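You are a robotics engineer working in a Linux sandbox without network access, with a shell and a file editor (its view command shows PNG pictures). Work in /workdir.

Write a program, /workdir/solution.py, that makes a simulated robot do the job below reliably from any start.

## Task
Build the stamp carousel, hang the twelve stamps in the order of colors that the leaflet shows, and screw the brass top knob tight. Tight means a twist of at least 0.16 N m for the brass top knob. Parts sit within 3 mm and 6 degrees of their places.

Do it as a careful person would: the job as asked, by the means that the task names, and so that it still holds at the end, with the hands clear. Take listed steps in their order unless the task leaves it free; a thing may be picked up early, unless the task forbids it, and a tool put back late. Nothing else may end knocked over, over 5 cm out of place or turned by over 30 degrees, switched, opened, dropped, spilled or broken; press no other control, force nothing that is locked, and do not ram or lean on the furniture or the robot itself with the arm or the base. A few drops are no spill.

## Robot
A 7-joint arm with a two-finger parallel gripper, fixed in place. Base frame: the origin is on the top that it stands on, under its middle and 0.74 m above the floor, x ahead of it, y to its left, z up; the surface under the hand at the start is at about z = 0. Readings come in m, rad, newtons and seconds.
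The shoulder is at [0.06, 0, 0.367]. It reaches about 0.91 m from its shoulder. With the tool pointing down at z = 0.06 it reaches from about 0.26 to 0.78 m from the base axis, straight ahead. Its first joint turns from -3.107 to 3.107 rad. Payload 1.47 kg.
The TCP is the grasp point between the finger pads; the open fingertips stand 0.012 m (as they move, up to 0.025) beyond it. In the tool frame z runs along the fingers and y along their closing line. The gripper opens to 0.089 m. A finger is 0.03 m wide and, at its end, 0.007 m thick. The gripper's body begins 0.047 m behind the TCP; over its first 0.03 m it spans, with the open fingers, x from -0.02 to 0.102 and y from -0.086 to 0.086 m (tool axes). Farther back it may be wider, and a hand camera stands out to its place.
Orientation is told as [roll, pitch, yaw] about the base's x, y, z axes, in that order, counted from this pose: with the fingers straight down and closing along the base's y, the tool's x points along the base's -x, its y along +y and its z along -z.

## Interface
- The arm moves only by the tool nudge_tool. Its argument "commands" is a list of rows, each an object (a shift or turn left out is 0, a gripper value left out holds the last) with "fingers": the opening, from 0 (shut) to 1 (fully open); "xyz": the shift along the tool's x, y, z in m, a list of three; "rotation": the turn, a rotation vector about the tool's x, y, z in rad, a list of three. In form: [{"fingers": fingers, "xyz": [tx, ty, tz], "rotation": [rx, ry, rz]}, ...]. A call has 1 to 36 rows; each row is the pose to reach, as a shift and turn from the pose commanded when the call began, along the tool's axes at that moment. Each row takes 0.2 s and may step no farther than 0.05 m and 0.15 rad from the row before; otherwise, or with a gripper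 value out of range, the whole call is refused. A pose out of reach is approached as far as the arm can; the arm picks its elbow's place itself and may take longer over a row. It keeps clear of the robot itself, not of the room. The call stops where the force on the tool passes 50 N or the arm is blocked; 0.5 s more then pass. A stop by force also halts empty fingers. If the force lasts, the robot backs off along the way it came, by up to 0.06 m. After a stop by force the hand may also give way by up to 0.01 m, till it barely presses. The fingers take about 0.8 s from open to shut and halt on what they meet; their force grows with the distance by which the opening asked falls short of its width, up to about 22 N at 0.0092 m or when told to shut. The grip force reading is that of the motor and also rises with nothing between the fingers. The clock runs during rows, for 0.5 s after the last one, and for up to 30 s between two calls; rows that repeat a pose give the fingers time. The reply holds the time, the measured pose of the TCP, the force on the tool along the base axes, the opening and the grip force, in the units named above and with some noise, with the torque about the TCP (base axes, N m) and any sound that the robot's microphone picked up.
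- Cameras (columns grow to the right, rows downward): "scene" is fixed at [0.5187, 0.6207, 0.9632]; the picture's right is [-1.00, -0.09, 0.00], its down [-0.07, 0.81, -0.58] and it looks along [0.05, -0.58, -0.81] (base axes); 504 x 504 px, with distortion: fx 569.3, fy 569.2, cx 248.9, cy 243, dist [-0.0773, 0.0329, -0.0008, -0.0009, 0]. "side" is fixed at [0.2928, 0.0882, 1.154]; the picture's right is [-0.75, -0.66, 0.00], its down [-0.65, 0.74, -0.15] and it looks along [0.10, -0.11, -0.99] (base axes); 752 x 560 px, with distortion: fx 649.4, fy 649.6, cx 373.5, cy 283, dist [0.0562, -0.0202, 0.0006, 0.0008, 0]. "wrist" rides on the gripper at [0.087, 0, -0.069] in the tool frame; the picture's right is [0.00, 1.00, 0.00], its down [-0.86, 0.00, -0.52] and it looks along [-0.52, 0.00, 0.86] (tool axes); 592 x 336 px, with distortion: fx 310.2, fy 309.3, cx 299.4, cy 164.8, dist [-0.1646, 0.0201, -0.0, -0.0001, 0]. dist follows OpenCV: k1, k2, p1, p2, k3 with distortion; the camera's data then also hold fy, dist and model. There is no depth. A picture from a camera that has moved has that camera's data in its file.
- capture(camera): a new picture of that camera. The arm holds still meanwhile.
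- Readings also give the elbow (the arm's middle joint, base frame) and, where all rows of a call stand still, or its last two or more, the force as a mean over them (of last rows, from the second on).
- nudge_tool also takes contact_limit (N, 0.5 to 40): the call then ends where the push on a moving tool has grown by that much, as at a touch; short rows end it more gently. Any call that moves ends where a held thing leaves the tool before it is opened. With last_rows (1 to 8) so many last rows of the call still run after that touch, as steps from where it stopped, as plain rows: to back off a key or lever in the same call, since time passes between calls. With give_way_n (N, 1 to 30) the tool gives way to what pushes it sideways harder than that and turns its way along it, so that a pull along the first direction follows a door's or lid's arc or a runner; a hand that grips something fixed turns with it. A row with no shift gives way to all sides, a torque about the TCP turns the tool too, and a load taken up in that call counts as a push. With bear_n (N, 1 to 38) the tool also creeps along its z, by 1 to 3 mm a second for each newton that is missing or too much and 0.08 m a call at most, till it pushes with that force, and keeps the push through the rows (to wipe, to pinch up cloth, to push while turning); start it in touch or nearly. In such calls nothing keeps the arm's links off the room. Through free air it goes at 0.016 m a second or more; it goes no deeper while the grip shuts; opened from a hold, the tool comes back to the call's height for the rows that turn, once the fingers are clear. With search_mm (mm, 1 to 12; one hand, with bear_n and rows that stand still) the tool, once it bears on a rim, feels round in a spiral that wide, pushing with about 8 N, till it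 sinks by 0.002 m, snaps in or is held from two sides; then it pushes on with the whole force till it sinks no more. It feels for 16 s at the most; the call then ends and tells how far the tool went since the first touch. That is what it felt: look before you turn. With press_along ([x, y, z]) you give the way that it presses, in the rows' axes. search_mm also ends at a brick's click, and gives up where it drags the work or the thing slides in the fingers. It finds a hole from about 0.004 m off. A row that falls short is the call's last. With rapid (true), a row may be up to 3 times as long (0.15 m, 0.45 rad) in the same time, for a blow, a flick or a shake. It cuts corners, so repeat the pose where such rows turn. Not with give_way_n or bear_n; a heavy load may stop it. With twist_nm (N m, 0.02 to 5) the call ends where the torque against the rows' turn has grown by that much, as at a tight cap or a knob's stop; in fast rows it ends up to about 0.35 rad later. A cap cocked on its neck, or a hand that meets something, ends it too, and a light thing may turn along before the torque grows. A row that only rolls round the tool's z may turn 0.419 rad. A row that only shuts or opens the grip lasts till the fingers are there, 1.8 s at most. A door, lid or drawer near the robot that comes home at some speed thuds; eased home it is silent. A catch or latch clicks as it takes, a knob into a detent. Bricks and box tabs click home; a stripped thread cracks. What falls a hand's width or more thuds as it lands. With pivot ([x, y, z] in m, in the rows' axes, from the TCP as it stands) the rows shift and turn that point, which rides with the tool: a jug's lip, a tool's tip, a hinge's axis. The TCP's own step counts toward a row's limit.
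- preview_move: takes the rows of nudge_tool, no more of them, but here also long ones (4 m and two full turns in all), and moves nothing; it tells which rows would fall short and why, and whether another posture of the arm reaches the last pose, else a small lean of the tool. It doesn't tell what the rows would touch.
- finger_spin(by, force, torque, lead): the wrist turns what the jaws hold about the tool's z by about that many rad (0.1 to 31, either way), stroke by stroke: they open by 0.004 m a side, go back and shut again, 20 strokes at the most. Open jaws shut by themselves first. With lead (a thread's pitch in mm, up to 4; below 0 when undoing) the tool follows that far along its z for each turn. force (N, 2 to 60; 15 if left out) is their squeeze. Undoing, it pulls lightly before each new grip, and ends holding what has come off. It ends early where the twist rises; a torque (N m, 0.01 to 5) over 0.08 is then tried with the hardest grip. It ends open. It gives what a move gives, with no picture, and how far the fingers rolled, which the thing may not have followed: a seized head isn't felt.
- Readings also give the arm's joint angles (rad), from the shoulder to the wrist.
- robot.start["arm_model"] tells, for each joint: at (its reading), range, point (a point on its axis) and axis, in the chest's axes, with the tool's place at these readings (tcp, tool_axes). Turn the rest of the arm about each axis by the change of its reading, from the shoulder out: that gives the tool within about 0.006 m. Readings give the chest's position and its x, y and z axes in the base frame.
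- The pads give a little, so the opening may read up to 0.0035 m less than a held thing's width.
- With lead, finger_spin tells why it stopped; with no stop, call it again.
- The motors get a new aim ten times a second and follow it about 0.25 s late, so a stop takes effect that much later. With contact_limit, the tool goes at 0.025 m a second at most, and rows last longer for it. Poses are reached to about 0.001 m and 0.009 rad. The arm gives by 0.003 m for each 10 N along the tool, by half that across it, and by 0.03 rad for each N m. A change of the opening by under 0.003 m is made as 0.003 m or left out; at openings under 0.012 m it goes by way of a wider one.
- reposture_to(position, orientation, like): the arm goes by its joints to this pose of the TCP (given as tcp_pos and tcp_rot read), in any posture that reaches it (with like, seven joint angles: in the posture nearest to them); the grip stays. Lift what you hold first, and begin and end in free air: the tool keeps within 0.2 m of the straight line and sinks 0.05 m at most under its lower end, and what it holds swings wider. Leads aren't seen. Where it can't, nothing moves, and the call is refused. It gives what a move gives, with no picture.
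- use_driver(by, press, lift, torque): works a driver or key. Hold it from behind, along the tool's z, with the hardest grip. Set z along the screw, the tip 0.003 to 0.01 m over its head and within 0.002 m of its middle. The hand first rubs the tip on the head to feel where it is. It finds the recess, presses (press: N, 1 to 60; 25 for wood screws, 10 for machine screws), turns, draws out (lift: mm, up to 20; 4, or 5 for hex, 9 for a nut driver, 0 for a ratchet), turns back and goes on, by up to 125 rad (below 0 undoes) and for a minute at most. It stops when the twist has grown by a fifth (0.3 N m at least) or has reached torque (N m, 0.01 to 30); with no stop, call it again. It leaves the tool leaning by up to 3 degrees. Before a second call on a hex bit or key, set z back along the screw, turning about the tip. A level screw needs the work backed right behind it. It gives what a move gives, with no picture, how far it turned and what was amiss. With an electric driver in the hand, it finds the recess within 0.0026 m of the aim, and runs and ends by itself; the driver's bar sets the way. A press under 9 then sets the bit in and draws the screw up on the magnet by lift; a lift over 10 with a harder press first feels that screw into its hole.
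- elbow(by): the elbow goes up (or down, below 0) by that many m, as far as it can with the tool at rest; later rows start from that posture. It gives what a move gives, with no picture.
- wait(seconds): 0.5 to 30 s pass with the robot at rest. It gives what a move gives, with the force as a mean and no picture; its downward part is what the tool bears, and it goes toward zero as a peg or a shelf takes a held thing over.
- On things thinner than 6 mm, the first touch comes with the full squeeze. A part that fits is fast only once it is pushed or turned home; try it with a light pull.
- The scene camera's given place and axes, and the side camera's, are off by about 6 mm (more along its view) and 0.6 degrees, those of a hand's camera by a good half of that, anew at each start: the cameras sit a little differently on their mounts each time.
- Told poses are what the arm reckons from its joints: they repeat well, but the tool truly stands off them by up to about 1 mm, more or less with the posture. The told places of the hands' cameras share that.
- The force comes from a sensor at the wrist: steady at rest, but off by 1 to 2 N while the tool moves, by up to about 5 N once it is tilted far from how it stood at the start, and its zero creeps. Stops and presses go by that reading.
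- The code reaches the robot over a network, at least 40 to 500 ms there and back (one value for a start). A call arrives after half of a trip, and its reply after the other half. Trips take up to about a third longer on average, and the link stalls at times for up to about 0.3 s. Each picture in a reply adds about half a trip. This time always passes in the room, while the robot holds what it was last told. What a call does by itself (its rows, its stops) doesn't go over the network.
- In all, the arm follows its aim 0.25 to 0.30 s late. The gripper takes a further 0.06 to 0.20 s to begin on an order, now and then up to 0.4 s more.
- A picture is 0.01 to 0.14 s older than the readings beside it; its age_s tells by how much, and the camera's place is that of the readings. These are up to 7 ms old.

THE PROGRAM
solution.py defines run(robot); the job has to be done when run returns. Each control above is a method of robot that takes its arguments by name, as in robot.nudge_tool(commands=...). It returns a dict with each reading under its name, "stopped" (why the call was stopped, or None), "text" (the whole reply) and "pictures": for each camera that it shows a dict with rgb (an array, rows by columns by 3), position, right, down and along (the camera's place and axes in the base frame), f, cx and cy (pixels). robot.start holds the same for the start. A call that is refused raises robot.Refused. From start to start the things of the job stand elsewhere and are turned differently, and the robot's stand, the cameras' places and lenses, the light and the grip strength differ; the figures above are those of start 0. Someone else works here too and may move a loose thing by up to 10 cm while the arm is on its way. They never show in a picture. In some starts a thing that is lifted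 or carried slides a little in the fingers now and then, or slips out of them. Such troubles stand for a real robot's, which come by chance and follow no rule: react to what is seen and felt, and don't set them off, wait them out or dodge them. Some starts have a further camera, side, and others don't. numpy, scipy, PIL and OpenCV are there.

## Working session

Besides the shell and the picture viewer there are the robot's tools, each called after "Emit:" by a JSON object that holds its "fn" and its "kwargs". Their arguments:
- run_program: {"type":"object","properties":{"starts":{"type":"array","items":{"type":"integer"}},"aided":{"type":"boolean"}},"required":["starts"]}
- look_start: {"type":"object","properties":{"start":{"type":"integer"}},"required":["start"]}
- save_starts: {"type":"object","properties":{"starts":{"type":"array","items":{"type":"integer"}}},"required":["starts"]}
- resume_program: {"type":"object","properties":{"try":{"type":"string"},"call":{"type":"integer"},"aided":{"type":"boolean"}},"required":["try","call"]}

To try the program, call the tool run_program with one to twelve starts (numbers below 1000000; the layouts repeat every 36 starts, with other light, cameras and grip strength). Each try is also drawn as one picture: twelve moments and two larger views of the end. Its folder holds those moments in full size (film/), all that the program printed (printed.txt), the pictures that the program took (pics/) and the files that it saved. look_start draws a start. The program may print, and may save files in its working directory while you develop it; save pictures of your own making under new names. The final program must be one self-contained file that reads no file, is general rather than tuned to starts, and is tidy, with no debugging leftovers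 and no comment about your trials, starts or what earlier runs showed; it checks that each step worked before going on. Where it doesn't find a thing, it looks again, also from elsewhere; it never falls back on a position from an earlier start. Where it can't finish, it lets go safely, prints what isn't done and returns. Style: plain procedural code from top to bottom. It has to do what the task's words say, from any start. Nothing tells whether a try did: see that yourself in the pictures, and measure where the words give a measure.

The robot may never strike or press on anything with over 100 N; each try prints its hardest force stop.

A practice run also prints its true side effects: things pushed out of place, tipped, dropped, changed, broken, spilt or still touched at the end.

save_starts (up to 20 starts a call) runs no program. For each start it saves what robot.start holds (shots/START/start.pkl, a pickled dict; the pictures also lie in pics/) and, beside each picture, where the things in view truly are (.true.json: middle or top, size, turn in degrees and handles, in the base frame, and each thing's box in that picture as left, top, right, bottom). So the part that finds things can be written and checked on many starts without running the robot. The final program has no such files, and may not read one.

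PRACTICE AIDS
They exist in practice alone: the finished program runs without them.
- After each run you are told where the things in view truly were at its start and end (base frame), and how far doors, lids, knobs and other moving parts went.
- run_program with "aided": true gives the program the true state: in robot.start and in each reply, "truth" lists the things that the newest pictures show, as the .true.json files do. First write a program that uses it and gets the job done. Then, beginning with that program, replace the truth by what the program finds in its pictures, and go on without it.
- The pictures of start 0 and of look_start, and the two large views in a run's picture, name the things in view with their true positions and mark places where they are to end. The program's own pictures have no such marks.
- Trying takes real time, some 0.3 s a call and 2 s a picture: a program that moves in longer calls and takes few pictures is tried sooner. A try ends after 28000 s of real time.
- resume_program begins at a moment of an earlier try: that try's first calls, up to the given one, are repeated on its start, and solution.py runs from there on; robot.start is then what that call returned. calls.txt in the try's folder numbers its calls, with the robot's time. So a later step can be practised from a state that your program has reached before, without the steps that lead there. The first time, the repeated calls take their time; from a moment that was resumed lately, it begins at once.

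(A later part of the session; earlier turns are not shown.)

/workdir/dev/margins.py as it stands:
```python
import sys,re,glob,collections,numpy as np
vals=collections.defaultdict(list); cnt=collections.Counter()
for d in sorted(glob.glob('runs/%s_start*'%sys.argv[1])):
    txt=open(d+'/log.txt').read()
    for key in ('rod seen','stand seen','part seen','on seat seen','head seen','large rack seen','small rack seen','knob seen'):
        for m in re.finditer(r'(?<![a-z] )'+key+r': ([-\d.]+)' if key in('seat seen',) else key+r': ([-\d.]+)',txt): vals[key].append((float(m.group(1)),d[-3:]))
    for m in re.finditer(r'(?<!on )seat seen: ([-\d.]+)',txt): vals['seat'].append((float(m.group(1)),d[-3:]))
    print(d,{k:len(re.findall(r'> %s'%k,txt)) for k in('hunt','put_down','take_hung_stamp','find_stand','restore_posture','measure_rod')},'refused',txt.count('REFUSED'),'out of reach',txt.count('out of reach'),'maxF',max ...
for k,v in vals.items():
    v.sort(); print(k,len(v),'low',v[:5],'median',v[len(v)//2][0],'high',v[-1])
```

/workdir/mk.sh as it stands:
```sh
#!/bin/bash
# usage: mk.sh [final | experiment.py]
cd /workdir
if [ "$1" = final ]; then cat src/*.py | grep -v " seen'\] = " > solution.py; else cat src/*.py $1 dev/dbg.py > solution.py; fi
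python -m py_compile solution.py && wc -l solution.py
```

```bash
cd /workdir && cp -r src dev/src_030 && ./mk.sh && cat dev/dbg.py | head -80
```

```text
2018 solution.py

# ---- debugging wrapper (development only)
import pickle as _pk, time as _time, traceback as _tb, builtins as _bi
np.set_printoptions(precision=4,suppress=True,linewidth=220)
_log=open('log.txt','w',buffering=1); _depth=[0]
def L(*a): _bi.print(*a,file=_log)
def print(*a): L('PRINT',*a); _bi.print('t%.0f'%state['reply']['time'],*a)
def _short(a):
    if isinstance(a,dict) and 'kind' in a: return '%s@%s'%(a.get('name',a['kind']),np.round(a['p'],4))
    if isinstance(a,dict) and 'poses' in a: return str({k:round(float(v),3) for k,v in a.items() if k not in('poses','thing')})
    if isinstance(a,(float,np.floating)): return '%.4f'%a
    if isinstance(a,(str,int,bool)): return str(a)
    if isinstance(a,np.ndarray) and a.size<=3: return str(a)
    return ''
def _trace(name):
    f=globals()[name]
    def g(*a,**k):
        L('>'*(_depth[0]+1),name,*[s for s in map(_short,a) if s]); _depth[0]+=1; old=state.get('tag'); state['tag']=name
        try: r=f(*a,**k)
        finally: _depth[0]-=1; state['tag']=old
        notes=[(key,state.pop(key)) for key in list(state) if key.endswith(' seen') or key=='in hand']
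        if notes or _short(r): L('<'*(_depth[0]+1),name,_short(r),*['%s: %s'%(k,' '.join(map(_short,v))) for k,v in notes])
        if name in('survey','read_leaflet'): L(*[_short(t)+' m%.2f'%t.get('match',0) for t in state['things']+[state['stand'],state['leaflet']]]); L('mount',state['mount']['p']-state['told']['p'],Rotation.from_matrix(state['told']['R'].T@state['mount']['R']).as_rotvec())
        return r
    globals()[name]=g
for _n in 'survey look_round measure_rod read_leaflet hunt plan_grasp pick lift release put_down thread lower_to_seat see_rack insert_stamp take_hung_stamp inspect_slot seat_stamp is_on_its_seat has_stayed find_stand screw_on see_knob restore_posture let_go check_stamps'.split()+globals().get('_MORE',[]):
    if _n in globals(): _trace(_n)
def _plain(t): return {k:v for k,v in t.items() if k!='rack'}
_CAP=globals().get('_CAP',260)
def _held_truth(r):
    h=holding(); T=r.get('truth')
    if h is None or not T: return ''
    m=middle_of(in_world(h)); t=min(T,key=lambda t:np.linalg.norm(t['centre']-m)); d=t['centre']-m
    return 'true-held %s world %s tool %s %s'%(t['name'],d,state['R'].T@d,{k:v for k,v in t.items() if k not in('name','centre','box')}) if np.linalg.norm(d)<0.03 else ''
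class Spy:
    def __init__(s,r): s.r=r; s.start=r.start; s.Refused=r.Refused; s.n=0; s.k=0; s.truth=r.start.get('truth')
    def __getattr__(s,name):
        f=getattr(s.r,name)
        def g(**kw):
            try: r=f(**kw)
            except s.Refused as e: L('   REFUSED',name,e); raise
            s.n+=1
            if name=='capture':
                for c,p in r['pictures'].items():
                    p=dict(p); p['w']=state['reply']['gripper_width']; p['truth']=r.get('truth'); p['tag']=state.get('tag',''); p['n']=s.n; p['mount']=dict(state.get('mount',{})); p['told']=state.get('told'); p['camera']=c
                    p['things']=[_plain(t) for t in state['things']]; p['stand']=state['stand']; p['leaflet']=state['leaflet']; p['rgb']=cv2.imencode('.png',p['rgb'])[1]
                    s.k+=1; _pk.dump(p,open('v%03d.pkl'%s.k,'wb')); L('   [%d] picture v%03d %s'%(s.n,s.k,c),_held_truth(r))
                    if s.k>_CAP: raise MemoryError('picture cap')
            else:
                ex=[l[:150] for l in r['text'].split('\n') if l.split(':')[0] not in ('time','tcp_pos','tcp_rot','contact_force','moment','gripper_width','gripper_force','joint angles','elbow','chest position','chest axes',"joints allow a turn about the tool's z of",'mean force')]
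                ex=[l.replace('the force on the tool changed by as much as was asked; the commanded pose now lies on the row\'s line, as far along as the tool got','touch') for l in ex]
                L('   [%d] %s%s t%.0f'%(s.n,name[:5],len(kw.get('commands',[])),r['time']),r['tcp_pos'],np.round(r['tcp_rot'],2).tolist(),'F',r['contact_force'],'w',r['gripper_width'],'q',np.round(r['joint angles'],1).tolist(),*ex)
                if 'heard' in r['text']: _bi.print('t%.0f'%r['time'],[l for l in ex if 'heard' in l])
            return r
        return g
_run=run
def run(robot):
    try: _run(Spy(robot))
    except Exception: L(_tb.format_exc()); _bi.print(_tb.format_exc()[-500:])
```

Emit:
{"fn": "run_program", "kwargs": {"starts": [120,121,122,123,124,125,126,127,128,129,130,131]}}

```text
start 120: the program ran to its end; ended at 1151 s after 421 calls; force stops 0; side effects: none; picture: runs/030_start120/film.png
truly, at the start (base frame, m): carousel stand middle [0.31, 0.424, 0.115], turned -76.0 degrees; long sleeve middle [0.237, 0.2, 0.029], turned -90.0 degrees; large stamp rack middle [0.362, 0.735, 0.014], turned -90.0 degrees; red stamp middle [0.361, 0.067, 0.032], turned -90.0 degrees; orange stamp middle [0.423, 0.129, 0.032], turned -90.0 degrees; yellow stamp middle [0.299, 0.191, 0.032], turned -90.0 degrees; green stamp middle [0.361, 0.253, 0.032], turned -90.0 degrees; teal stamp middle [0.299, 0.067, 0.032], turned -90.0 degrees; blue stamp middle [0.423, 0.253, 0.032], turned -90.0 degrees; purple stamp middle [0.361, 0.129, 0.032], turned -90.0 degrees; pink stamp middle [0.423, 0.067, 0.032], turned -90.0 degrees; long sleeve middle [0.237, 0.12, 0.029], turned -90.0 degrees; small stamp rack middle [0.239, 0.592, 0.014], turned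 -90.0 degrees; black stamp middle [0.423, 0.191, 0.032], turned -90.0 degrees; white stamp middle [0.299, 0.129, 0.032], turned -90.0 degrees; brown stamp middle [0.361, 0.191, 0.032], turned -90.0 degrees
truly, at the end (base frame, m): carousel stand middle [0.237, 0.412, 0.115], turned -76.0 degrees; large stamp rack middle [0.237, 0.412, 0.082], turned -79.0 degrees; red stamp middle [0.297, 0.425, 0.069], turned 123.0 degrees; orange stamp middle [0.271, 0.464, 0.068], turned -139.0 degrees; yellow stamp middle [0.224, 0.473, 0.066], turned -123.0 degrees; green stamp middle [0.185, 0.446, 0.066], turned -79.0 degrees; teal stamp middle [0.177, 0.4, 0.066], turned 0.0 degrees; blue stamp middle [0.203, 0.36, 0.068], turned 11.0 degrees; purple stamp middle [0.25, 0.352, 0.069], turned 58.0 degrees; pink stamp middle [0.289, 0.378, 0.069], turned -169.0 degrees; small stamp rack middle [0.237, 0.412, 0.152], turned -79.0 degrees; black stamp middle [0.276, 0.42, 0.139], turned 171.0 degrees; white stamp middle [0.229, 0.451, 0.137], turned -103.0 degrees; brown stamp middle [0.199, 0.405, 0.137], turned -62.0 degrees; grey stamp middle [0.245, 0.372, 0.138], turned 34.0 degrees; short sleeve middle [0.237, 0.412, 0.174], turned -140.0 degrees
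t402 Trying again: the stamp for slot 3 of the large rack slipped out of the fingers.
t592 Trying again: the small rack slipped out of the fingers.
t1150 Done.

start 121: the program ran to its end; ended at 1093 s after 429 calls; force stops 0; side effects: none; picture: runs/030_start121/film.png
truly, at the start (base frame, m): carousel stand middle [0.544, 0.06, 0.115], turned -141.0 degrees; long sleeve middle [0.309, -0.026, 0.029], turned -135.0 degrees; large stamp rack middle [0.825, 0.262, 0.014], turned -133.0 degrees; red stamp middle [0.303, -0.208, 0.032], turned -135.0 degrees; orange stamp middle [0.39, -0.208, 0.032], turned -135.0 degrees; yellow stamp middle [0.346, -0.076, 0.032], turned -135.0 degrees; green stamp middle [0.434, -0.076, 0.032], turned -135.0 degrees; teal stamp middle [0.259, -0.164, 0.032], turned -135.0 degrees; blue stamp middle [0.478, -0.12, 0.032], turned -135.0 degrees; purple stamp middle [0.346, -0.164, 0.032], turned -135.0 degrees; pink stamp middle [0.346, -0.252, 0.032], turned -135.0 degrees; long sleeve middle [0.252, -0.083, 0.029], turned -135.0 degrees; small stamp rack middle [0.638, 0.24, 0.014], turned -133.0 degrees; black stamp middle [0.434, -0.164, 0.032], turned -135.0 degrees; white stamp middle [0.303, -0.12, 0.032], turned -135.0 degrees; brown stamp middle [0.39, -0.12, 0.032], turned -135.0 degrees
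truly, at the end (base frame, m): carousel stand middle [0.544, 0.06, 0.115], turned -141.0 degrees; long sleeve middle [0.544, 0.06, 0.047], turned -164.0 degrees; large stamp rack middle [0.544, 0.06, 0.082], turned -136.0 degrees; red stamp middle [0.606, 0.059, 0.067], turned 177.0 degrees; orange stamp middle [0.589, 0.104, 0.066], turned -146.0 degrees; yellow stamp middle [0.545, 0.123, 0.066], turned -68.0 degrees; green stamp middle [0.501, 0.105, 0.067], turned -93.0 degrees; teal stamp middle [0.481, 0.061, 0.068], turned -4.0 degrees; blue stamp middle [0.499, 0.016, 0.069], turned -1.0 degrees; purple stamp middle [0.543, -0.002, 0.069], turned 43.0 degrees; pink stamp middle [0.588, 0.015, 0.068], turned 131.0 degrees; long sleeve middle [0.544, 0.06, 0.117], turned -140.0 degrees; small stamp rack middle [0.544, 0.06, 0.152], turned -89.0 degrees; black stamp middle [0.584, 0.061, 0.137], turned 163.0 degrees; white stamp middle [0.543, 0.099, 0.137], turned -110.0 degrees; brown stamp middle [0.505, 0.058, 0.138], turned -73.0 degrees
t1092 Done.

start 122: the program ran to its end; ended at 936 s after 376 calls; force stops 0; side effects: none; picture: runs/030_start122/film.png
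truly, at the start (base frame, m): carousel stand middle [0.447, 0.067, 0.115], turned -123.0 degrees; long sleeve middle [0.238, -0.026, 0.029], turned -135.0 degrees; large stamp rack middle [0.72, 0.257, 0.014], turned -156.0 degrees; red stamp middle [0.232, -0.208, 0.032], turned -135.0 degrees; orange stamp middle [0.32, -0.208, 0.032], turned -135.0 degrees; yellow stamp middle [0.276, -0.076, 0.032], turned -135.0 degrees; green stamp middle [0.363, -0.076, 0.032], turned -135.0 degrees; teal stamp middle [0.188, -0.164, 0.032], turned -135.0 degrees; blue stamp middle [0.407, -0.12, 0.032], turned -135.0 degrees; purple stamp middle [0.276, -0.164, 0.032], turned -135.0 degrees; pink stamp middle [0.276, -0.252, 0.032], turned -135.0 degrees; long sleeve middle [0.182, -0.083, 0.029], turned -135.0 degrees; small stamp rack middle [0.54, 0.312, 0.014], turned -156.0 degrees; black stamp middle [0.363, -0.164, 0.032], turned -135.0 degrees; white stamp middle [0.232, -0.12, 0.032], turned -135.0 degrees; brown stamp middle [0.32, -0.12, 0.032], turned -135.0 degrees
truly, at the end (base frame, m): carousel stand middle [0.447, 0.067, 0.115], turned -123.0 degrees; long sleeve middle [0.447, 0.067, 0.047], turned -145.0 degrees; large stamp rack middle [0.447, 0.067, 0.082], turned -138.0 degrees; red stamp middle [0.508, 0.064, 0.068], turned -172.0 degrees; orange stamp middle [0.493, 0.108, 0.067], turned -139.0 degrees; yellow stamp middle [0.45, 0.128, 0.066], turned -96.0 degrees; green stamp middle [0.406, 0.114, 0.066], turned -91.0 degrees; teal stamp middle [0.386, 0.07, 0.067], turned 44.0 degrees; blue stamp middle [0.402, 0.026, 0.069], turned -2.0 degrees; purple stamp middle [0.445, 0.006, 0.069], turned 84.0 degrees; pink stamp middle [0.489,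 0.022, 0.069], turned 134.0 degrees; long sleeve middle [0.447, 0.067, 0.117], turned -10.0 degrees; small stamp rack middle [0.447, 0.067, 0.152], turned -94.0 degrees; black stamp middle [0.488, 0.064, 0.138], turned 164.0 degrees; white stamp middle [0.451, 0.106, 0.137], turned -64.0 degrees; brown stamp middle [0.407, 0.07, 0.138], turned -68.0 degrees
t936 Done.

start 123: the program ran to its end; ended at 1061 s after 428 calls; force stops 0; side effects: none; picture: runs/030_start123/film.png
truly, at the start (base frame, m): carousel stand middle [0.502, 0.034, 0.115], turned -133.0 degrees; long sleeve middle [0.274, -0.062, 0.029], turned -135.0 degrees; large stamp rack middle [0.754, 0.219, 0.014], turned -138.0 degrees; red stamp middle [0.267, -0.243, 0.032], turned -135.0 degrees; orange stamp middle [0.355, -0.243, 0.032], turned -135.0 degrees; yellow stamp middle [0.311, -0.112, 0.032], turned -135.0 degrees; green stamp middle [0.399, -0.112, 0.032], turned -135.0 degrees; teal stamp middle [0.223, -0.199, 0.032], turned -135.0 degrees; blue stamp middle [0.443, -0.156, 0.032], turned -135.0 degrees; purple stamp middle [0.311, -0.199, 0.032], turned -135.0 degrees; pink stamp middle [0.311, -0.287, 0.032], turned -135.0 degrees; long sleeve middle [0.217, -0.118, 0.029], turned -135.0 degrees; small stamp rack middle [0.566, 0.214, 0.014], turned -138.0 degrees; black stamp middle [0.399, -0.199, 0.032], turned -135.0 degrees; white stamp middle [0.267, -0.156, 0.032], turned -135.0 degrees; brown stamp middle [0.355, -0.156, 0.032], turned -135.0 degrees
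truly, at the end (base frame, m): carousel stand middle [0.502, 0.034, 0.115], turned -133.0 degrees; long sleeve middle [0.502, 0.034, 0.047], turned -164.0 degrees; large stamp rack middle [0.502, 0.034, 0.082], turned 179.0 degrees; red stamp middle [0.547, 0.078, 0.066], turned -128.0 degrees; orange stamp middle [0.503, 0.097, 0.066], turned -93.0 degrees; yellow stamp middle [0.458, 0.08, 0.066], turned -91.0 degrees; green stamp middle [0.439, 0.035, 0.068], turned -47.0 degrees; teal stamp middle [0.457, -0.009, 0.069], turned 89.0 degrees; blue stamp middle [0.5, -0.028, 0.069], turned 69.0 degrees; purple stamp middle [0.546, -0.01, 0.069], turned 88.0 degrees; pink stamp middle [0.565, 0.033, 0.068], turned 177.0 degrees; long sleeve middle [0.502, 0.034, 0.117], turned -102.0 degrees; small stamp rack middle [0.502, 0.034, 0.152], turned -134.0 degrees; black stamp middle [0.529, 0.063, 0.137], turned -146.0 degrees; white stamp middle [0.474, 0.063, 0.137], turned -61.0 degrees; brown stamp middle [0.474, 0.007, 0.138], turned -29.0 degrees
t1060 Done.

start 124: the program ran to its end; ended at 1075 s after 409 calls; force stops 0; side effects: none; picture: runs/030_start124/film.png
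truly, at the start (base frame, m): carousel stand middle [0.537, 0.045, 0.115], turned -132.0 degrees; long sleeve middle [0.309, -0.026, 0.029], turned -135.0 degrees; large stamp rack middle [0.799, 0.301, 0.014], turned -135.0 degrees; red stamp middle [0.303, -0.208, 0.032], turned -135.0 degrees; orange stamp middle [0.39, -0.208, 0.032], turned -135.0 degrees; yellow stamp middle [0.346, -0.076, 0.032], turned -135.0 degrees; green stamp middle [0.434, -0.076, 0.032], turned -135.0 degrees; teal stamp middle [0.259, -0.164, 0.032], turned -135.0 degrees; blue stamp middle [0.478, -0.12, 0.032], turned -135.0 degrees; purple stamp middle [0.346, -0.164, 0.032], turned -135.0 degrees; pink stamp middle [0.346, -0.252, 0.032], turned -135.0 degrees; long sleeve middle [0.252, -0.083, 0.029], turned -135.0 degrees; small stamp rack middle [0.612, 0.287, 0.014], turned -135.0 degrees; black stamp middle [0.434, -0.164, 0.032], turned -135.0 degrees; white stamp middle [0.303, -0.12, 0.032], turned -135.0 degrees; brown stamp middle [0.39, -0.12, 0.032], turned -135.0 degrees
truly, at the end (base frame, m): carousel stand middle [0.537, 0.045, 0.115], turned -132.0 degrees; long sleeve middle [0.537, 0.045, 0.047], turned 47.0 degrees; large stamp rack middle [0.538, 0.045, 0.082], turned -140.0 degrees; red stamp middle [0.599, 0.04, 0.068], turned 173.0 degrees; orange stamp middle [0.585, 0.085, 0.067], turned -154.0 degrees; yellow stamp middle [0.543, 0.107, 0.066], turned -139.0 degrees; green stamp middle [0.498, 0.092, 0.066], turned -95.0 degrees; teal stamp middle [0.475, 0.049, 0.067], turned -6.0 degrees; blue stamp middle [0.49, 0.004, 0.069], turned -3.0 degrees; purple stamp middle [0.533, -0.017, 0.069], turned 39.0 degrees; pink stamp middle [0.578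, -0.002, 0.069], turned 129.0 degrees; long sleeve middle [0.537, 0.045, 0.117], turned -138.0 degrees; small stamp rack middle [0.538, 0.045, 0.152], turned -93.0 degrees; black stamp middle [0.577, 0.044, 0.138], turned 159.0 degrees; white stamp middle [0.539, 0.085, 0.137], turned -106.0 degrees; brown stamp middle [0.498, 0.045, 0.138], turned -75.0 degrees
t121 ['heard: thud, thud']
t121 Trying again: the long sleeve slipped out of the fingers.
t1074 Done.

start 125: the program ran to its end; ended at 1039 s after 377 calls; force stops 0; side effects: none; picture: runs/030_start125/film.png
truly, at the start (base frame, m): carousel stand middle [0.545, 0.067, 0.115], turned -139.0 degrees; long sleeve middle [0.309, -0.026, 0.029], turned -135.0 degrees; large stamp rack middle [0.83, 0.28, 0.014], turned -124.0 degrees; red stamp middle [0.303, -0.208, 0.032], turned -135.0 degrees; orange stamp middle [0.39, -0.208, 0.032], turned -135.0 degrees; yellow stamp middle [0.346, -0.076, 0.032], turned -135.0 degrees; green stamp middle [0.434, -0.076, 0.032], turned -135.0 degrees; teal stamp middle [0.259, -0.164, 0.032], turned -135.0 degrees; blue stamp middle [0.478, -0.12, 0.032], turned -135.0 degrees; purple stamp middle [0.346, -0.164, 0.032], turned -135.0 degrees; pink stamp middle [0.346, -0.252, 0.032], turned -135.0 degrees; long sleeve middle [0.252, -0.083, 0.029], turned -135.0 degrees; small stamp rack middle [0.648, 0.231, 0.014], turned -124.0 degrees; black stamp middle [0.434, -0.164, 0.032], turned -135.0 degrees; white stamp middle [0.303, -0.12, 0.032], turned -135.0 degrees; brown stamp middle [0.39, -0.12, 0.032], turned -135.0 degrees
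truly, at the end (base frame, m): carousel stand middle [0.545, 0.067, 0.115], turned -139.0 degrees; large stamp rack middle [0.545, 0.067, 0.082], turned -134.0 degrees; red stamp middle [0.607, 0.069, 0.068], turned -179.0 degrees; orange stamp middle [0.588, 0.113, 0.066], turned -145.0 degrees; yellow stamp middle [0.544, 0.13, 0.066], turned -131.0 degrees; green stamp middle [0.5, 0.111, 0.067], turned -91.0 degrees; teal stamp middle [0.483, 0.065, 0.068], turned 1.0 degrees; blue stamp middle [0.502, 0.022, 0.069], turned 16.0 degrees; purple stamp middle [0.547, 0.005, 0.069], turned 46.0 degrees; pink stamp middle [0.591, 0.024, 0.069], turned 137.0 degrees; long sleeve middle [0.545, 0.067, 0.117], turned -136.0 degrees; small stamp rack middle [0.545, 0.067, 0.152], turned -88.0 degrees; black stamp middle [0.586, 0.069, 0.138], turned 164.0 degrees; white stamp middle [0.543, 0.108, 0.137], turned -102.0 degrees; brown stamp middle [0.505, 0.065, 0.138], turned -71.0 degrees; grey stamp middle [0.547, 0.027, 0.139], turned 56.0 degrees
t1039 Done.

start 126: the program ran to its end; ended at 965 s after 396 calls; force stops 0; side effects: none; picture: runs/030_start126/film.png
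truly, at the start (base frame, m): carousel stand middle [0.313, 0.429, 0.115], turned -84.0 degrees; long sleeve middle [0.237, 0.2, 0.029], turned -90.0 degrees; large stamp rack middle [0.374, 0.739, 0.014], turned -88.0 degrees; red stamp middle [0.361, 0.067, 0.032], turned -90.0 degrees; orange stamp middle [0.423, 0.129, 0.032], turned -90.0 degrees; yellow stamp middle [0.299, 0.191, 0.032], turned -90.0 degrees; green stamp middle [0.361, 0.253, 0.032], turned -90.0 degrees; teal stamp middle [0.299, 0.067, 0.032], turned -90.0 degrees; blue stamp middle [0.423, 0.253, 0.032], turned -90.0 degrees; purple stamp middle [0.361, 0.129, 0.032], turned -90.0 degrees; pink stamp middle [0.423, 0.067, 0.032], turned -90.0 degrees; long sleeve middle [0.237, 0.12, 0.029], turned -90.0 degrees; small stamp rack middle [0.258, 0.591, 0.014], turned -88.0 degrees; black stamp middle [0.423, 0.191, 0.032], turned -90.0 degrees; white stamp middle [0.299, 0.129, 0.032], turned -90.0 degrees; brown stamp middle [0.361, 0.191, 0.032], turned -90.0 degrees
truly, at the end (base frame, m): carousel stand middle [0.313, 0.429, 0.115], turned -84.0 degrees; long sleeve middle [0.313, 0.429, 0.047], turned -85.0 degrees; large stamp rack middle [0.313, 0.429, 0.082], turned -131.0 degrees; red stamp middle [0.375, 0.434, 0.069], turned 115.0 degrees; orange stamp middle [0.354, 0.476, 0.068], turned -145.0 degrees; yellow stamp middle [0.31, 0.49, 0.066], turned -130.0 degrees; green stamp middle [0.268, 0.469, 0.066], turned -84.0 degrees; teal stamp middle [0.253, 0.424, 0.066], turned -9.0 degrees; blue stamp middle [0.275, 0.382, 0.068], turned 4.0 degrees; purple stamp middle [0.319, 0.368, 0.069], turned 52.0 degrees; pink stamp middle [0.36, 0.39, 0.069], turned 98.0 degrees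; long sleeve middle [0.313, 0.429, 0.117], turned -52.0 degrees; small stamp rack middle [0.314, 0.43, 0.152], turned 3.0 degrees; black stamp middle [0.353, 0.432, 0.139], turned 119.0 degrees; white stamp middle [0.312, 0.469, 0.137], turned -109.0 degrees; brown stamp middle [0.275, 0.427, 0.137], turned -22.0 degrees
t965 Done.

start 127: the program ran to its end; ended at 1070 s after 396 calls; force stops 0; side effects: none; picture: runs/030_start127/film.png
truly, at the start (base frame, m): carousel stand middle [0.423, -0.349, 0.115], turned 173.0 degrees; long sleeve middle [0.2, -0.237, 0.029], turned -180.0 degrees; large stamp rack middle [0.79, -0.384, 0.014], turned -166.0 degrees; red stamp middle [0.067, -0.361, 0.032], turned -180.0 degrees; orange stamp middle [0.129, -0.423, 0.032], turned -180.0 degrees; yellow stamp middle [0.191, -0.299, 0.032], turned -180.0 degrees; green stamp middle [0.253, -0.361, 0.032], turned -180.0 degrees; teal stamp middle [0.067, -0.299, 0.032], turned -180.0 degrees; blue stamp middle [0.253, -0.423, 0.032], turned -180.0 degrees; purple stamp middle [0.129, -0.361, 0.032], turned -180.0 degrees; pink stamp middle [0.067, -0.423, 0.032], turned -180.0 degrees; long sleeve middle [0.12, -0.237, 0.029], turned -180.0 degrees; small stamp rack middle [0.622, -0.299, 0.014], turned -166.0 degrees; black stamp middle [0.191, -0.423, 0.032], turned -180.0 degrees; white stamp middle [0.129, -0.299, 0.032], turned -180.0 degrees; brown stamp middle [0.191, -0.361, 0.032], turned -180.0 degrees
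truly, at the end (base frame, m): carousel stand middle [0.423, -0.348, 0.115], turned 173.0 degrees; long sleeve middle [0.423, -0.348, 0.047], turned 143.0 degrees; large stamp rack middle [0.423, -0.349, 0.082], turned 169.0 degrees; red stamp middle [0.483, -0.359, 0.066], turned 174.0 degrees; orange stamp middle [0.474, -0.314, 0.066], turned -150.0 degrees; yellow stamp middle [0.435, -0.288, 0.066], turned -144.0 degrees; green stamp middle [0.387, -0.298, 0.068], turned -99.0 degrees; teal stamp middle [0.361, -0.339, 0.069], turned 37.0 degrees; blue stamp middle [0.372, -0.385, 0.069], turned 15.0 degrees; purple stamp middle [0.413, -0.411, 0.069], turned 36.0 degrees; pink stamp middle [0.458, -0.399, 0.068], turned 128.0 degrees; long sleeve middle [0.423, -0.348, 0.117], turned -159.0 degrees; small stamp rack middle [0.424, -0.349, 0.152], turned -102.0 degrees; black stamp middle [0.463, -0.356, 0.137], turned 154.0 degrees; white stamp middle [0.431, -0.309, 0.137], turned -109.0 degrees; brown stamp middle [0.385, -0.342, 0.138], turned -87.0 degrees
t1070 Done.

start 128: the program ran to its end; ended at 1039 s after 387 calls; force stops 0; side effects: none; picture: runs/030_start128/film.png
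truly, at the start (base frame, m): carousel stand middle [0.482, 0.055, 0.115], turned -129.0 degrees; long sleeve middle [0.238, -0.026, 0.029], turned -135.0 degrees; large stamp rack middle [0.725, 0.293, 0.014], turned -126.0 degrees; red stamp middle [0.232, -0.208, 0.032], turned -135.0 degrees; orange stamp middle [0.32, -0.208, 0.032], turned -135.0 degrees; yellow stamp middle [0.276, -0.076, 0.032], turned -135.0 degrees; green stamp middle [0.363, -0.076, 0.032], turned -135.0 degrees; teal stamp middle [0.188, -0.164, 0.032], turned -135.0 degrees; blue stamp middle [0.407, -0.12, 0.032], turned -135.0 degrees; purple stamp middle [0.276, -0.164, 0.032], turned -135.0 degrees; pink stamp middle [0.276, -0.252, 0.032], turned -135.0 degrees; long sleeve middle [0.182, -0.083, 0.029], turned -135.0 degrees; small stamp rack middle [0.542, 0.248, 0.014], turned -126.0 degrees; black stamp middle [0.363, -0.164, 0.032], turned -135.0 degrees; white stamp middle [0.232, -0.12, 0.032], turned -135.0 degrees; brown stamp middle [0.32, -0.12, 0.032], turned -135.0 degrees
truly, at the end (base frame, m): carousel stand middle [0.482, 0.056, 0.115], turned -129.0 degrees; long sleeve middle [0.482, 0.055, 0.047], turned -153.0 degrees; large stamp rack middle [0.482, 0.056, 0.082], turned -143.0 degrees; red stamp middle [0.544, 0.048, 0.068], turned -175.0 degrees; orange stamp middle [0.531, 0.093, 0.067], turned -145.0 degrees; yellow stamp middle [0.49, 0.117, 0.066], turned -102.0 degrees; green stamp middle [0.446, 0.105, 0.066], turned -97.0 degrees; teal stamp middle [0.422, 0.064, 0.067], turned 38.0 degrees; blue stamp middle [0.434, 0.018, 0.069], turned -8.0 degrees; purple stamp middle [0.475, -0.005, 0.069], turned 79.0 degrees; pink stamp middle [0.52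, 0.007, 0.069], turned 172.0 degrees; long sleeve middle [0.482, 0.056, 0.117], turned -20.0 degrees; small stamp rack middle [0.482, 0.056, 0.152], turned -99.0 degrees; black stamp middle [0.522, 0.05, 0.138], turned 158.0 degrees; white stamp middle [0.488, 0.096, 0.137], turned -68.0 degrees; brown stamp middle [0.443, 0.062, 0.137], turned -76.0 degrees
t1039 Done.

start 129: the program ran to its end; ended at 981 s after 383 calls; force stops 0; side effects: none; picture: runs/030_start129/film.png
truly, at the start (base frame, m): carousel stand middle [0.48, 0.017, 0.115], turned -156.0 degrees; long sleeve middle [0.274, -0.062, 0.029], turned -135.0 degrees; large stamp rack middle [0.762, 0.283, 0.014], turned -112.0 degrees; red stamp middle [0.267, -0.243, 0.032], turned -135.0 degrees; orange stamp middle [0.355, -0.243, 0.032], turned -135.0 degrees; yellow stamp middle [0.311, -0.112, 0.032], turned -135.0 degrees; green stamp middle [0.399, -0.112, 0.032], turned -135.0 degrees; teal stamp middle [0.223, -0.199, 0.032], turned -135.0 degrees; blue stamp middle [0.443, -0.156, 0.032], turned -135.0 degrees; purple stamp middle [0.311, -0.199, 0.032], turned -135.0 degrees; pink stamp middle [0.311, -0.287, 0.032], turned -135.0 degrees; long sleeve middle [0.217, -0.118, 0.029], turned -135.0 degrees; small stamp rack middle [0.595, 0.196, 0.014], turned -112.0 degrees; black stamp middle [0.399, -0.199, 0.032], turned -135.0 degrees; white stamp middle [0.267, -0.156, 0.032], turned -135.0 degrees; brown stamp middle [0.355, -0.156, 0.032], turned -135.0 degrees
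truly, at the end (base frame, m): carousel stand middle [0.48, 0.017, 0.115], turned -156.0 degrees; long sleeve middle [0.48, 0.017, 0.047], turned -162.0 degrees; large stamp rack middle [0.48, 0.017, 0.082], turned -91.0 degrees; red stamp middle [0.542, 0.015, 0.067], turned -173.0 degrees; orange stamp middle [0.525, 0.061, 0.066], turned -137.0 degrees; yellow stamp middle [0.48, 0.078, 0.066], turned -135.0 degrees; green stamp middle [0.436, 0.062, 0.067], turned -95.0 degrees; teal stamp middle [0.419, 0.017, 0.068], turned 70.0 degrees; blue stamp middle [0.436, -0.027, 0.069], turned -1.0 degrees; purple stamp middle [0.48, -0.046, 0.069], turned 43.0 degrees; pink stamp middle [0.524, -0.028, 0.068], turned 122.0 degrees; long sleeve middle [0.48, 0.017, 0.117], turned -100.0 degrees; small stamp rack middle [0.48, 0.017, 0.152], turned -90.0 degrees; black stamp middle [0.521, 0.017, 0.137], turned 170.0 degrees; white stamp middle [0.48, 0.055, 0.137], turned -96.0 degrees; brown stamp middle [0.44, 0.015, 0.138], turned -70.0 degrees
t981 Done.

start 130: the program ran to its end; ended at 978 s after 383 calls; force stops 0; side effects: none; picture: runs/030_start130/film.png
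truly, at the start (base frame, m): carousel stand middle [0.416, -0.339, 0.115], turned 169.0 degrees; long sleeve middle [0.2, -0.237, 0.029], turned -180.0 degrees; large stamp rack middle [0.774, -0.346, 0.014], turned -173.0 degrees; red stamp middle [0.067, -0.361, 0.032], turned -180.0 degrees; orange stamp middle [0.129, -0.423, 0.032], turned -180.0 degrees; yellow stamp middle [0.191, -0.299, 0.032], turned -180.0 degrees; green stamp middle [0.253, -0.361, 0.032], turned -180.0 degrees; teal stamp middle [0.067, -0.299, 0.032], turned -180.0 degrees; blue stamp middle [0.253, -0.423, 0.032], turned -180.0 degrees; purple stamp middle [0.129, -0.361, 0.032], turned -180.0 degrees; pink stamp middle [0.067, -0.423, 0.032], turned -180.0 degrees; long sleeve middle [0.12, -0.237, 0.029], turned -180.0 degrees; small stamp rack middle [0.618, -0.242, 0.014], turned -173.0 degrees; black stamp middle [0.191, -0.423, 0.032], turned -180.0 degrees; white stamp middle [0.129, -0.299, 0.032], turned -180.0 degrees; brown stamp middle [0.191, -0.361, 0.032], turned -180.0 degrees
truly, at the end (base frame, m): carousel stand middle [0.416, -0.339, 0.115], turned 169.0 degrees; large stamp rack middle [0.417, -0.339, 0.082], turned 129.0 degrees; red stamp middle [0.465, -0.3, 0.066], turned -129.0 degrees; orange stamp middle [0.423, -0.278, 0.067], turned -101.0 degrees; yellow stamp middle [0.377, -0.292, 0.068], turned -95.0 degrees; green stamp middle [0.355, -0.335, 0.069], turned -47.0 degrees; teal stamp middle [0.369, -0.38, 0.069], turned 85.0 degrees; blue stamp middle [0.411, -0.402, 0.069], turned 65.0 degrees; purple stamp middle [0.457, -0.388, 0.067], turned 176.0 degrees; pink stamp middle [0.479, -0.345, 0.066], turned 178.0 degrees; small stamp rack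 middle [0.417, -0.339, 0.152], turned -141.0 degrees; black stamp middle [0.448, -0.314, 0.137], turned -154.0 degrees; white stamp middle [0.391, -0.309, 0.138], turned -59.0 degrees; brown stamp middle [0.386, -0.366, 0.139], turned -35.0 degrees; grey stamp middle [0.442, -0.37, 0.138], turned 164.0 degrees; short sleeve middle [0.416, -0.339, 0.174], turned -161.0 degrees
t978 Done.

start 131: the program ran to its end; ended at 1008 s after 404 calls; force stops 0; side effects: none; picture: runs/030_start131/film.png
truly, at the start (base frame, m): carousel stand middle [0.503, 0.117, 0.115], turned -138.0 degrees; long sleeve middle [0.274, 0.009, 0.029], turned -135.0 degrees; large stamp rack middle [0.78, 0.312, 0.014], turned -139.0 degrees; red stamp middle [0.267, -0.173, 0.032], turned -135.0 degrees; orange stamp middle [0.355, -0.173, 0.032], turned -135.0 degrees; yellow stamp middle [0.311, -0.041, 0.032], turned -135.0 degrees; green stamp middle [0.399, -0.041, 0.032], turned -135.0 degrees; teal stamp middle [0.223, -0.129, 0.032], turned -135.0 degrees; blue stamp middle [0.443, -0.085, 0.032], turned -135.0 degrees; purple stamp middle [0.311, -0.129, 0.032], turned -135.0 degrees; pink stamp middle [0.311, -0.216, 0.032], turned -135.0 degrees; long sleeve middle [0.217, -0.047, 0.029], turned -135.0 degrees; small stamp rack middle [0.592, 0.311, 0.014], turned -139.0 degrees; black stamp middle [0.399, -0.129, 0.032], turned -135.0 degrees; white stamp middle [0.267, -0.085, 0.032], turned -135.0 degrees; brown stamp middle [0.355, -0.085, 0.032], turned -135.0 degrees
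truly, at the end (base frame, m): carousel stand middle [0.503, 0.117, 0.115], turned -138.0 degrees; long sleeve middle [0.503, 0.117, 0.047], turned -154.0 degrees; large stamp rack middle [0.503, 0.117, 0.082], turned -172.0 degrees; red stamp middle [0.565, 0.126, 0.067], turned -175.0 degrees; orange stamp middle [0.541, 0.167, 0.066], turned -140.0 degrees; yellow stamp middle [0.494, 0.18, 0.066], turned -125.0 degrees; green stamp middle [0.453, 0.155, 0.067], turned -81.0 degrees; teal stamp middle [0.441, 0.11, 0.068], turned 50.0 degrees; blue stamp middle [0.465, 0.069, 0.069], turned 7.0 degrees; purple stamp middle [0.512, 0.057, 0.069], turned 50.0 degrees; pink stamp middle [0.553, 0.08, 0.068], turned 142.0 degrees; long sleeve middle [0.503, 0.117, 0.117], turned -109.0 degrees; small stamp rack middle [0.503, 0.117, 0.152], turned -80.0 degrees; black stamp middle [0.541, 0.124, 0.137], turned 171.0 degrees; white stamp middle [0.497, 0.155, 0.137], turned -91.0 degrees; brown stamp middle [0.464, 0.109, 0.138], turned -65.0 degrees
t1008 Done.
```

View /workdir/runs/030_start120/film.png

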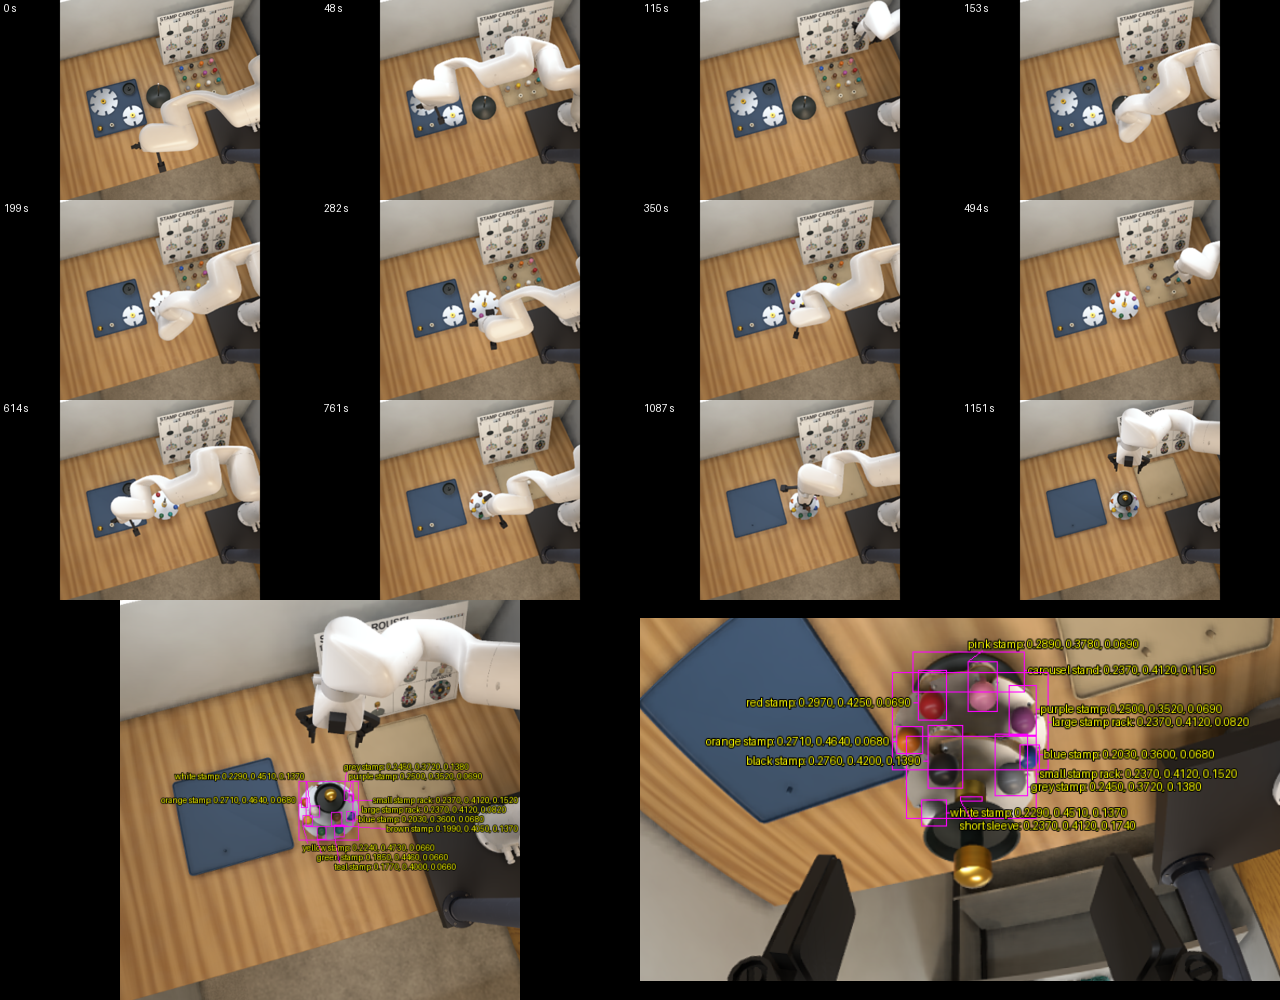

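View /workdir/runs/030_start124/film.png

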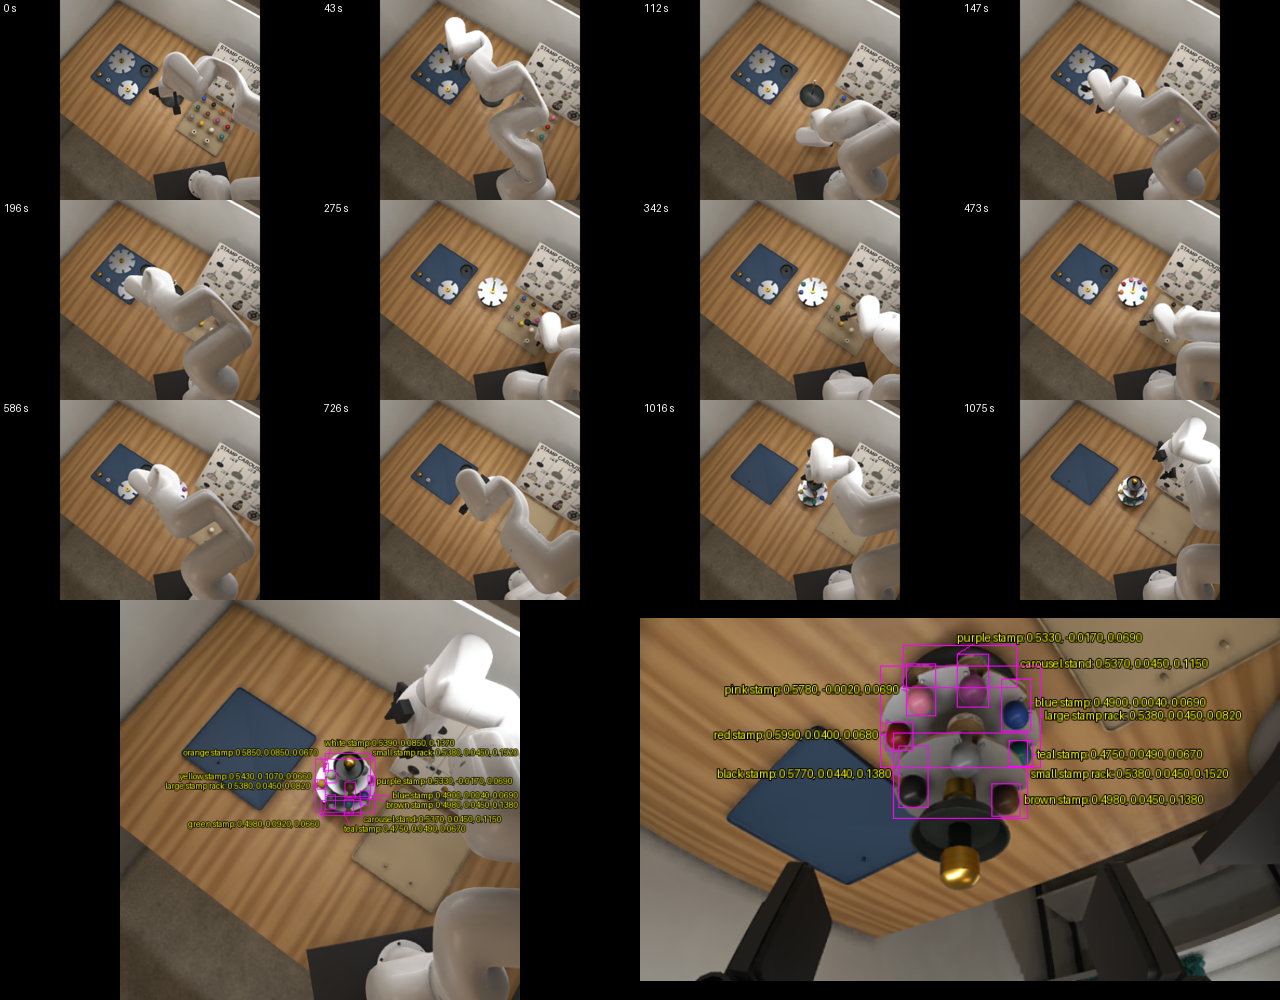

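```bash
cd /workdir && python dev/margins.py 030 2>&1 | tail -40; grep -h "finge" runs/030_*/log.txt | grep -i torque | cut -c1-60,150-420 | head -14
```

```text
runs/030_start120 {'hunt': 2, 'put_down': 0, 'take_hung_stamp': 1, 'find_stand': 1, 'restore_posture': 3, 'measure_rod': 7} refused 0 out of reach 3 maxF 5.8
runs/030_start121 {'hunt': 1, 'put_down': 0, 'take_hung_stamp': 3, 'find_stand': 0, 'restore_posture': 4, 'measure_rod': 7} refused 0 out of reach 4 maxF 5.5
runs/030_start122 {'hunt': 0, 'put_down': 0, 'take_hung_stamp': 0, 'find_stand': 0, 'restore_posture': 4, 'measure_rod': 7} refused 0 out of reach 4 maxF 10.1
runs/030_start123 {'hunt': 0, 'put_down': 0, 'take_hung_stamp': 4, 'find_stand': 0, 'restore_posture': 3, 'measure_rod': 7} refused 0 out of reach 3 maxF 6.3
runs/030_start124 {'hunt': 1, 'put_down': 0, 'take_hung_stamp': 0, 'find_stand': 0, 'restore_posture': 5, 'measure_rod': 7} refused 0 out of reach 5 maxF 6.0
runs/030_start125 {'hunt': 1, 'put_down': 0, 'take_hung_stamp': 0, 'find_stand': 0, 'restore_posture': 4, 'measure_rod': 7} refused 0 out of reach 4 maxF 7.6
runs/030_start126 {'hunt': 1, 'put_down': 0, 'take_hung_stamp': 0, 'find_stand': 0, 'restore_posture': 4, 'measure_rod': 7} refused 0 out of reach 4 maxF 9.1
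runs/030_start127 {'hunt': 0, 'put_down': 0, 'take_hung_stamp': 0, 'find_stand': 0, 'restore_posture': 4, 'measure_rod': 7} refused 0 out of reach 4 maxF 7.5
runs/030_start128 {'hunt': 0, 'put_down': 0, 'take_hung_stamp': 0, 'find_stand': 0, 'restore_posture': 4, 'measure_rod': 7} refused 0 out of reach 4 maxF 7.7
runs/030_start129 {'hunt': 1, 'put_down': 0, 'take_hung_stamp': 1, 'find_stand': 0, 'restore_posture': 1, 'measure_rod': 7} refused 0 out of reach 1 maxF 5.0
runs/030_start130 {'hunt': 1, 'put_down': 0, 'take_hung_stamp': 0, 'find_stand': 0, 'restore_posture': 4, 'measure_rod': 7} refused 0 out of reach 4 maxF 7.3
runs/030_start131 {'hunt': 0, 'put_down': 0, 'take_hung_stamp': 2, 'find_stand': 0, 'restore_posture': 4, 'measure_rod': 7} refused 0 out of reach 4 maxF 4.4
rod seen 84 low [(0.6014, '123'), (0.6297, '123'), (0.6337, '122'), (0.6877, '128'), (0.6898, '121')] median 0.8085 high (0.9425, '124')
stand seen 86 low [(0.4784, '123'), (0.5, '123'), (0.5192, '123'), (0.5408, '129'), (0.5504, '120')] median 0.6816 high (0.9415, '125')
part seen 236 low [(0.5129, '128'), (0.5187, '123'), (0.5309, '129'), (0.5627, '123'), (0.5867, '120')] median 0.8043 high (0.9866, '125')
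on seat seen 73 low [(0.208, '124'), (0.5232, '121'), (0.544, '121'), (0.5707, '129'), (0.5771, '120')] median 0.7292 high (0.9066, '125')
head seen 166 low [(0.6352, '120'), (0.6445, '123'), (0.6612, '126'), (0.6811, '130'), (0.6961, '129')] median 0.9051 high (0.9936, '126')
large rack seen 442 low [(0.6207, '128'), (0.6273, '128'), (0.6341, '128'), (0.6357, '128'), (0.639, '123')] median 0.7887 high (0.9419, '126')
small rack seen 202 low [(0.5683, '123'), (0.6065, '131'), (0.6166, '123'), (0.6316, '123'), (0.6562, '125')] median 0.7857 high (0.9502, '120')
knob seen 12 low [(0.6922, '128'), (0.7163, '126'), (0.7213, '123'), (0.7262, '122'), (0.7538, '129')] median 0.7825 high (0.8623, '127')
seat 84 low [(-0.0016, '128'), (-0.0015, '124'), (-0.0014, '121'), (-0.0014, '122'), (-0.0014, '127')] median -0.0002 high (0.0033, '129')
   [407] finge0 t1124 [0.2362, 0.4109, 0.2435] [-0.01, 0.0, d: 7.54 strokes: 5 stopped: the twist at the wrist rose to the torque asked for
   [418] finge0 t1072 [0.5435, 0.0605, 0.2459] [0.02, 0.01, .575 strokes: 5 stopped: the twist at the wrist rose to the torque asked for
   [365] finge0 t917 [0.4473, 0.0676, 0.2426] [-0.0, -0.02,  7.278 strokes: 5 stopped: the twist at the wrist rose to the torque asked for
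   [417] finge0 t1040 [0.5017, 0.0346, 0.2416] [0.0, 0.0, 1..011 strokes: 5 stopped: the twist at the wrist rose to the torque asked for
   [398] finge0 t1054 [0.5376, 0.045, 0.2467] [-0.02, -0.03,.278 strokes: 5 stopped: the twist at the wrist rose to the torque asked for
   [366] finge0 t1016 [0.5445, 0.0674, 0.2451] [-0.01, -0.01d: 8.378 strokes: 5 stopped: the twist at the wrist rose to the torque asked for
   [382] finge0 t943 [0.3127, 0.4294, 0.247] [0.01, 0.0, -2..575 strokes: 5 stopped: the twist at the wrist rose to the torque asked for
   [385] finge0 t1049 [0.4235, -0.3484, 0.2468] [0.02, -0.01d: 7.348 strokes: 5 stopped: the twist at the wrist rose to the torque asked for
   [376] finge0 t1018 [0.482, 0.0551, 0.245] [0.02, 0.02, 2.7.575 strokes: 5 stopped: the twist at the wrist rose to the torque asked for
   [372] finge0 t962 [0.4798, 0.0175, 0.245] [0.02, 0.02, 2..557 strokes: 5 stopped: the twist at the wrist rose to the torque asked for
   [372] finge0 t958 [0.416, -0.3394, 0.2452] [-0.02, -0.02, 7.819 strokes: 5 stopped: the twist at the wrist rose to the torque asked for
   [393] finge0 t988 [0.5031, 0.117, 0.2442] [-0.01, -0.0, 3662 strokes: 5 stopped: the twist at the wrist rose to the torque asked for
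```

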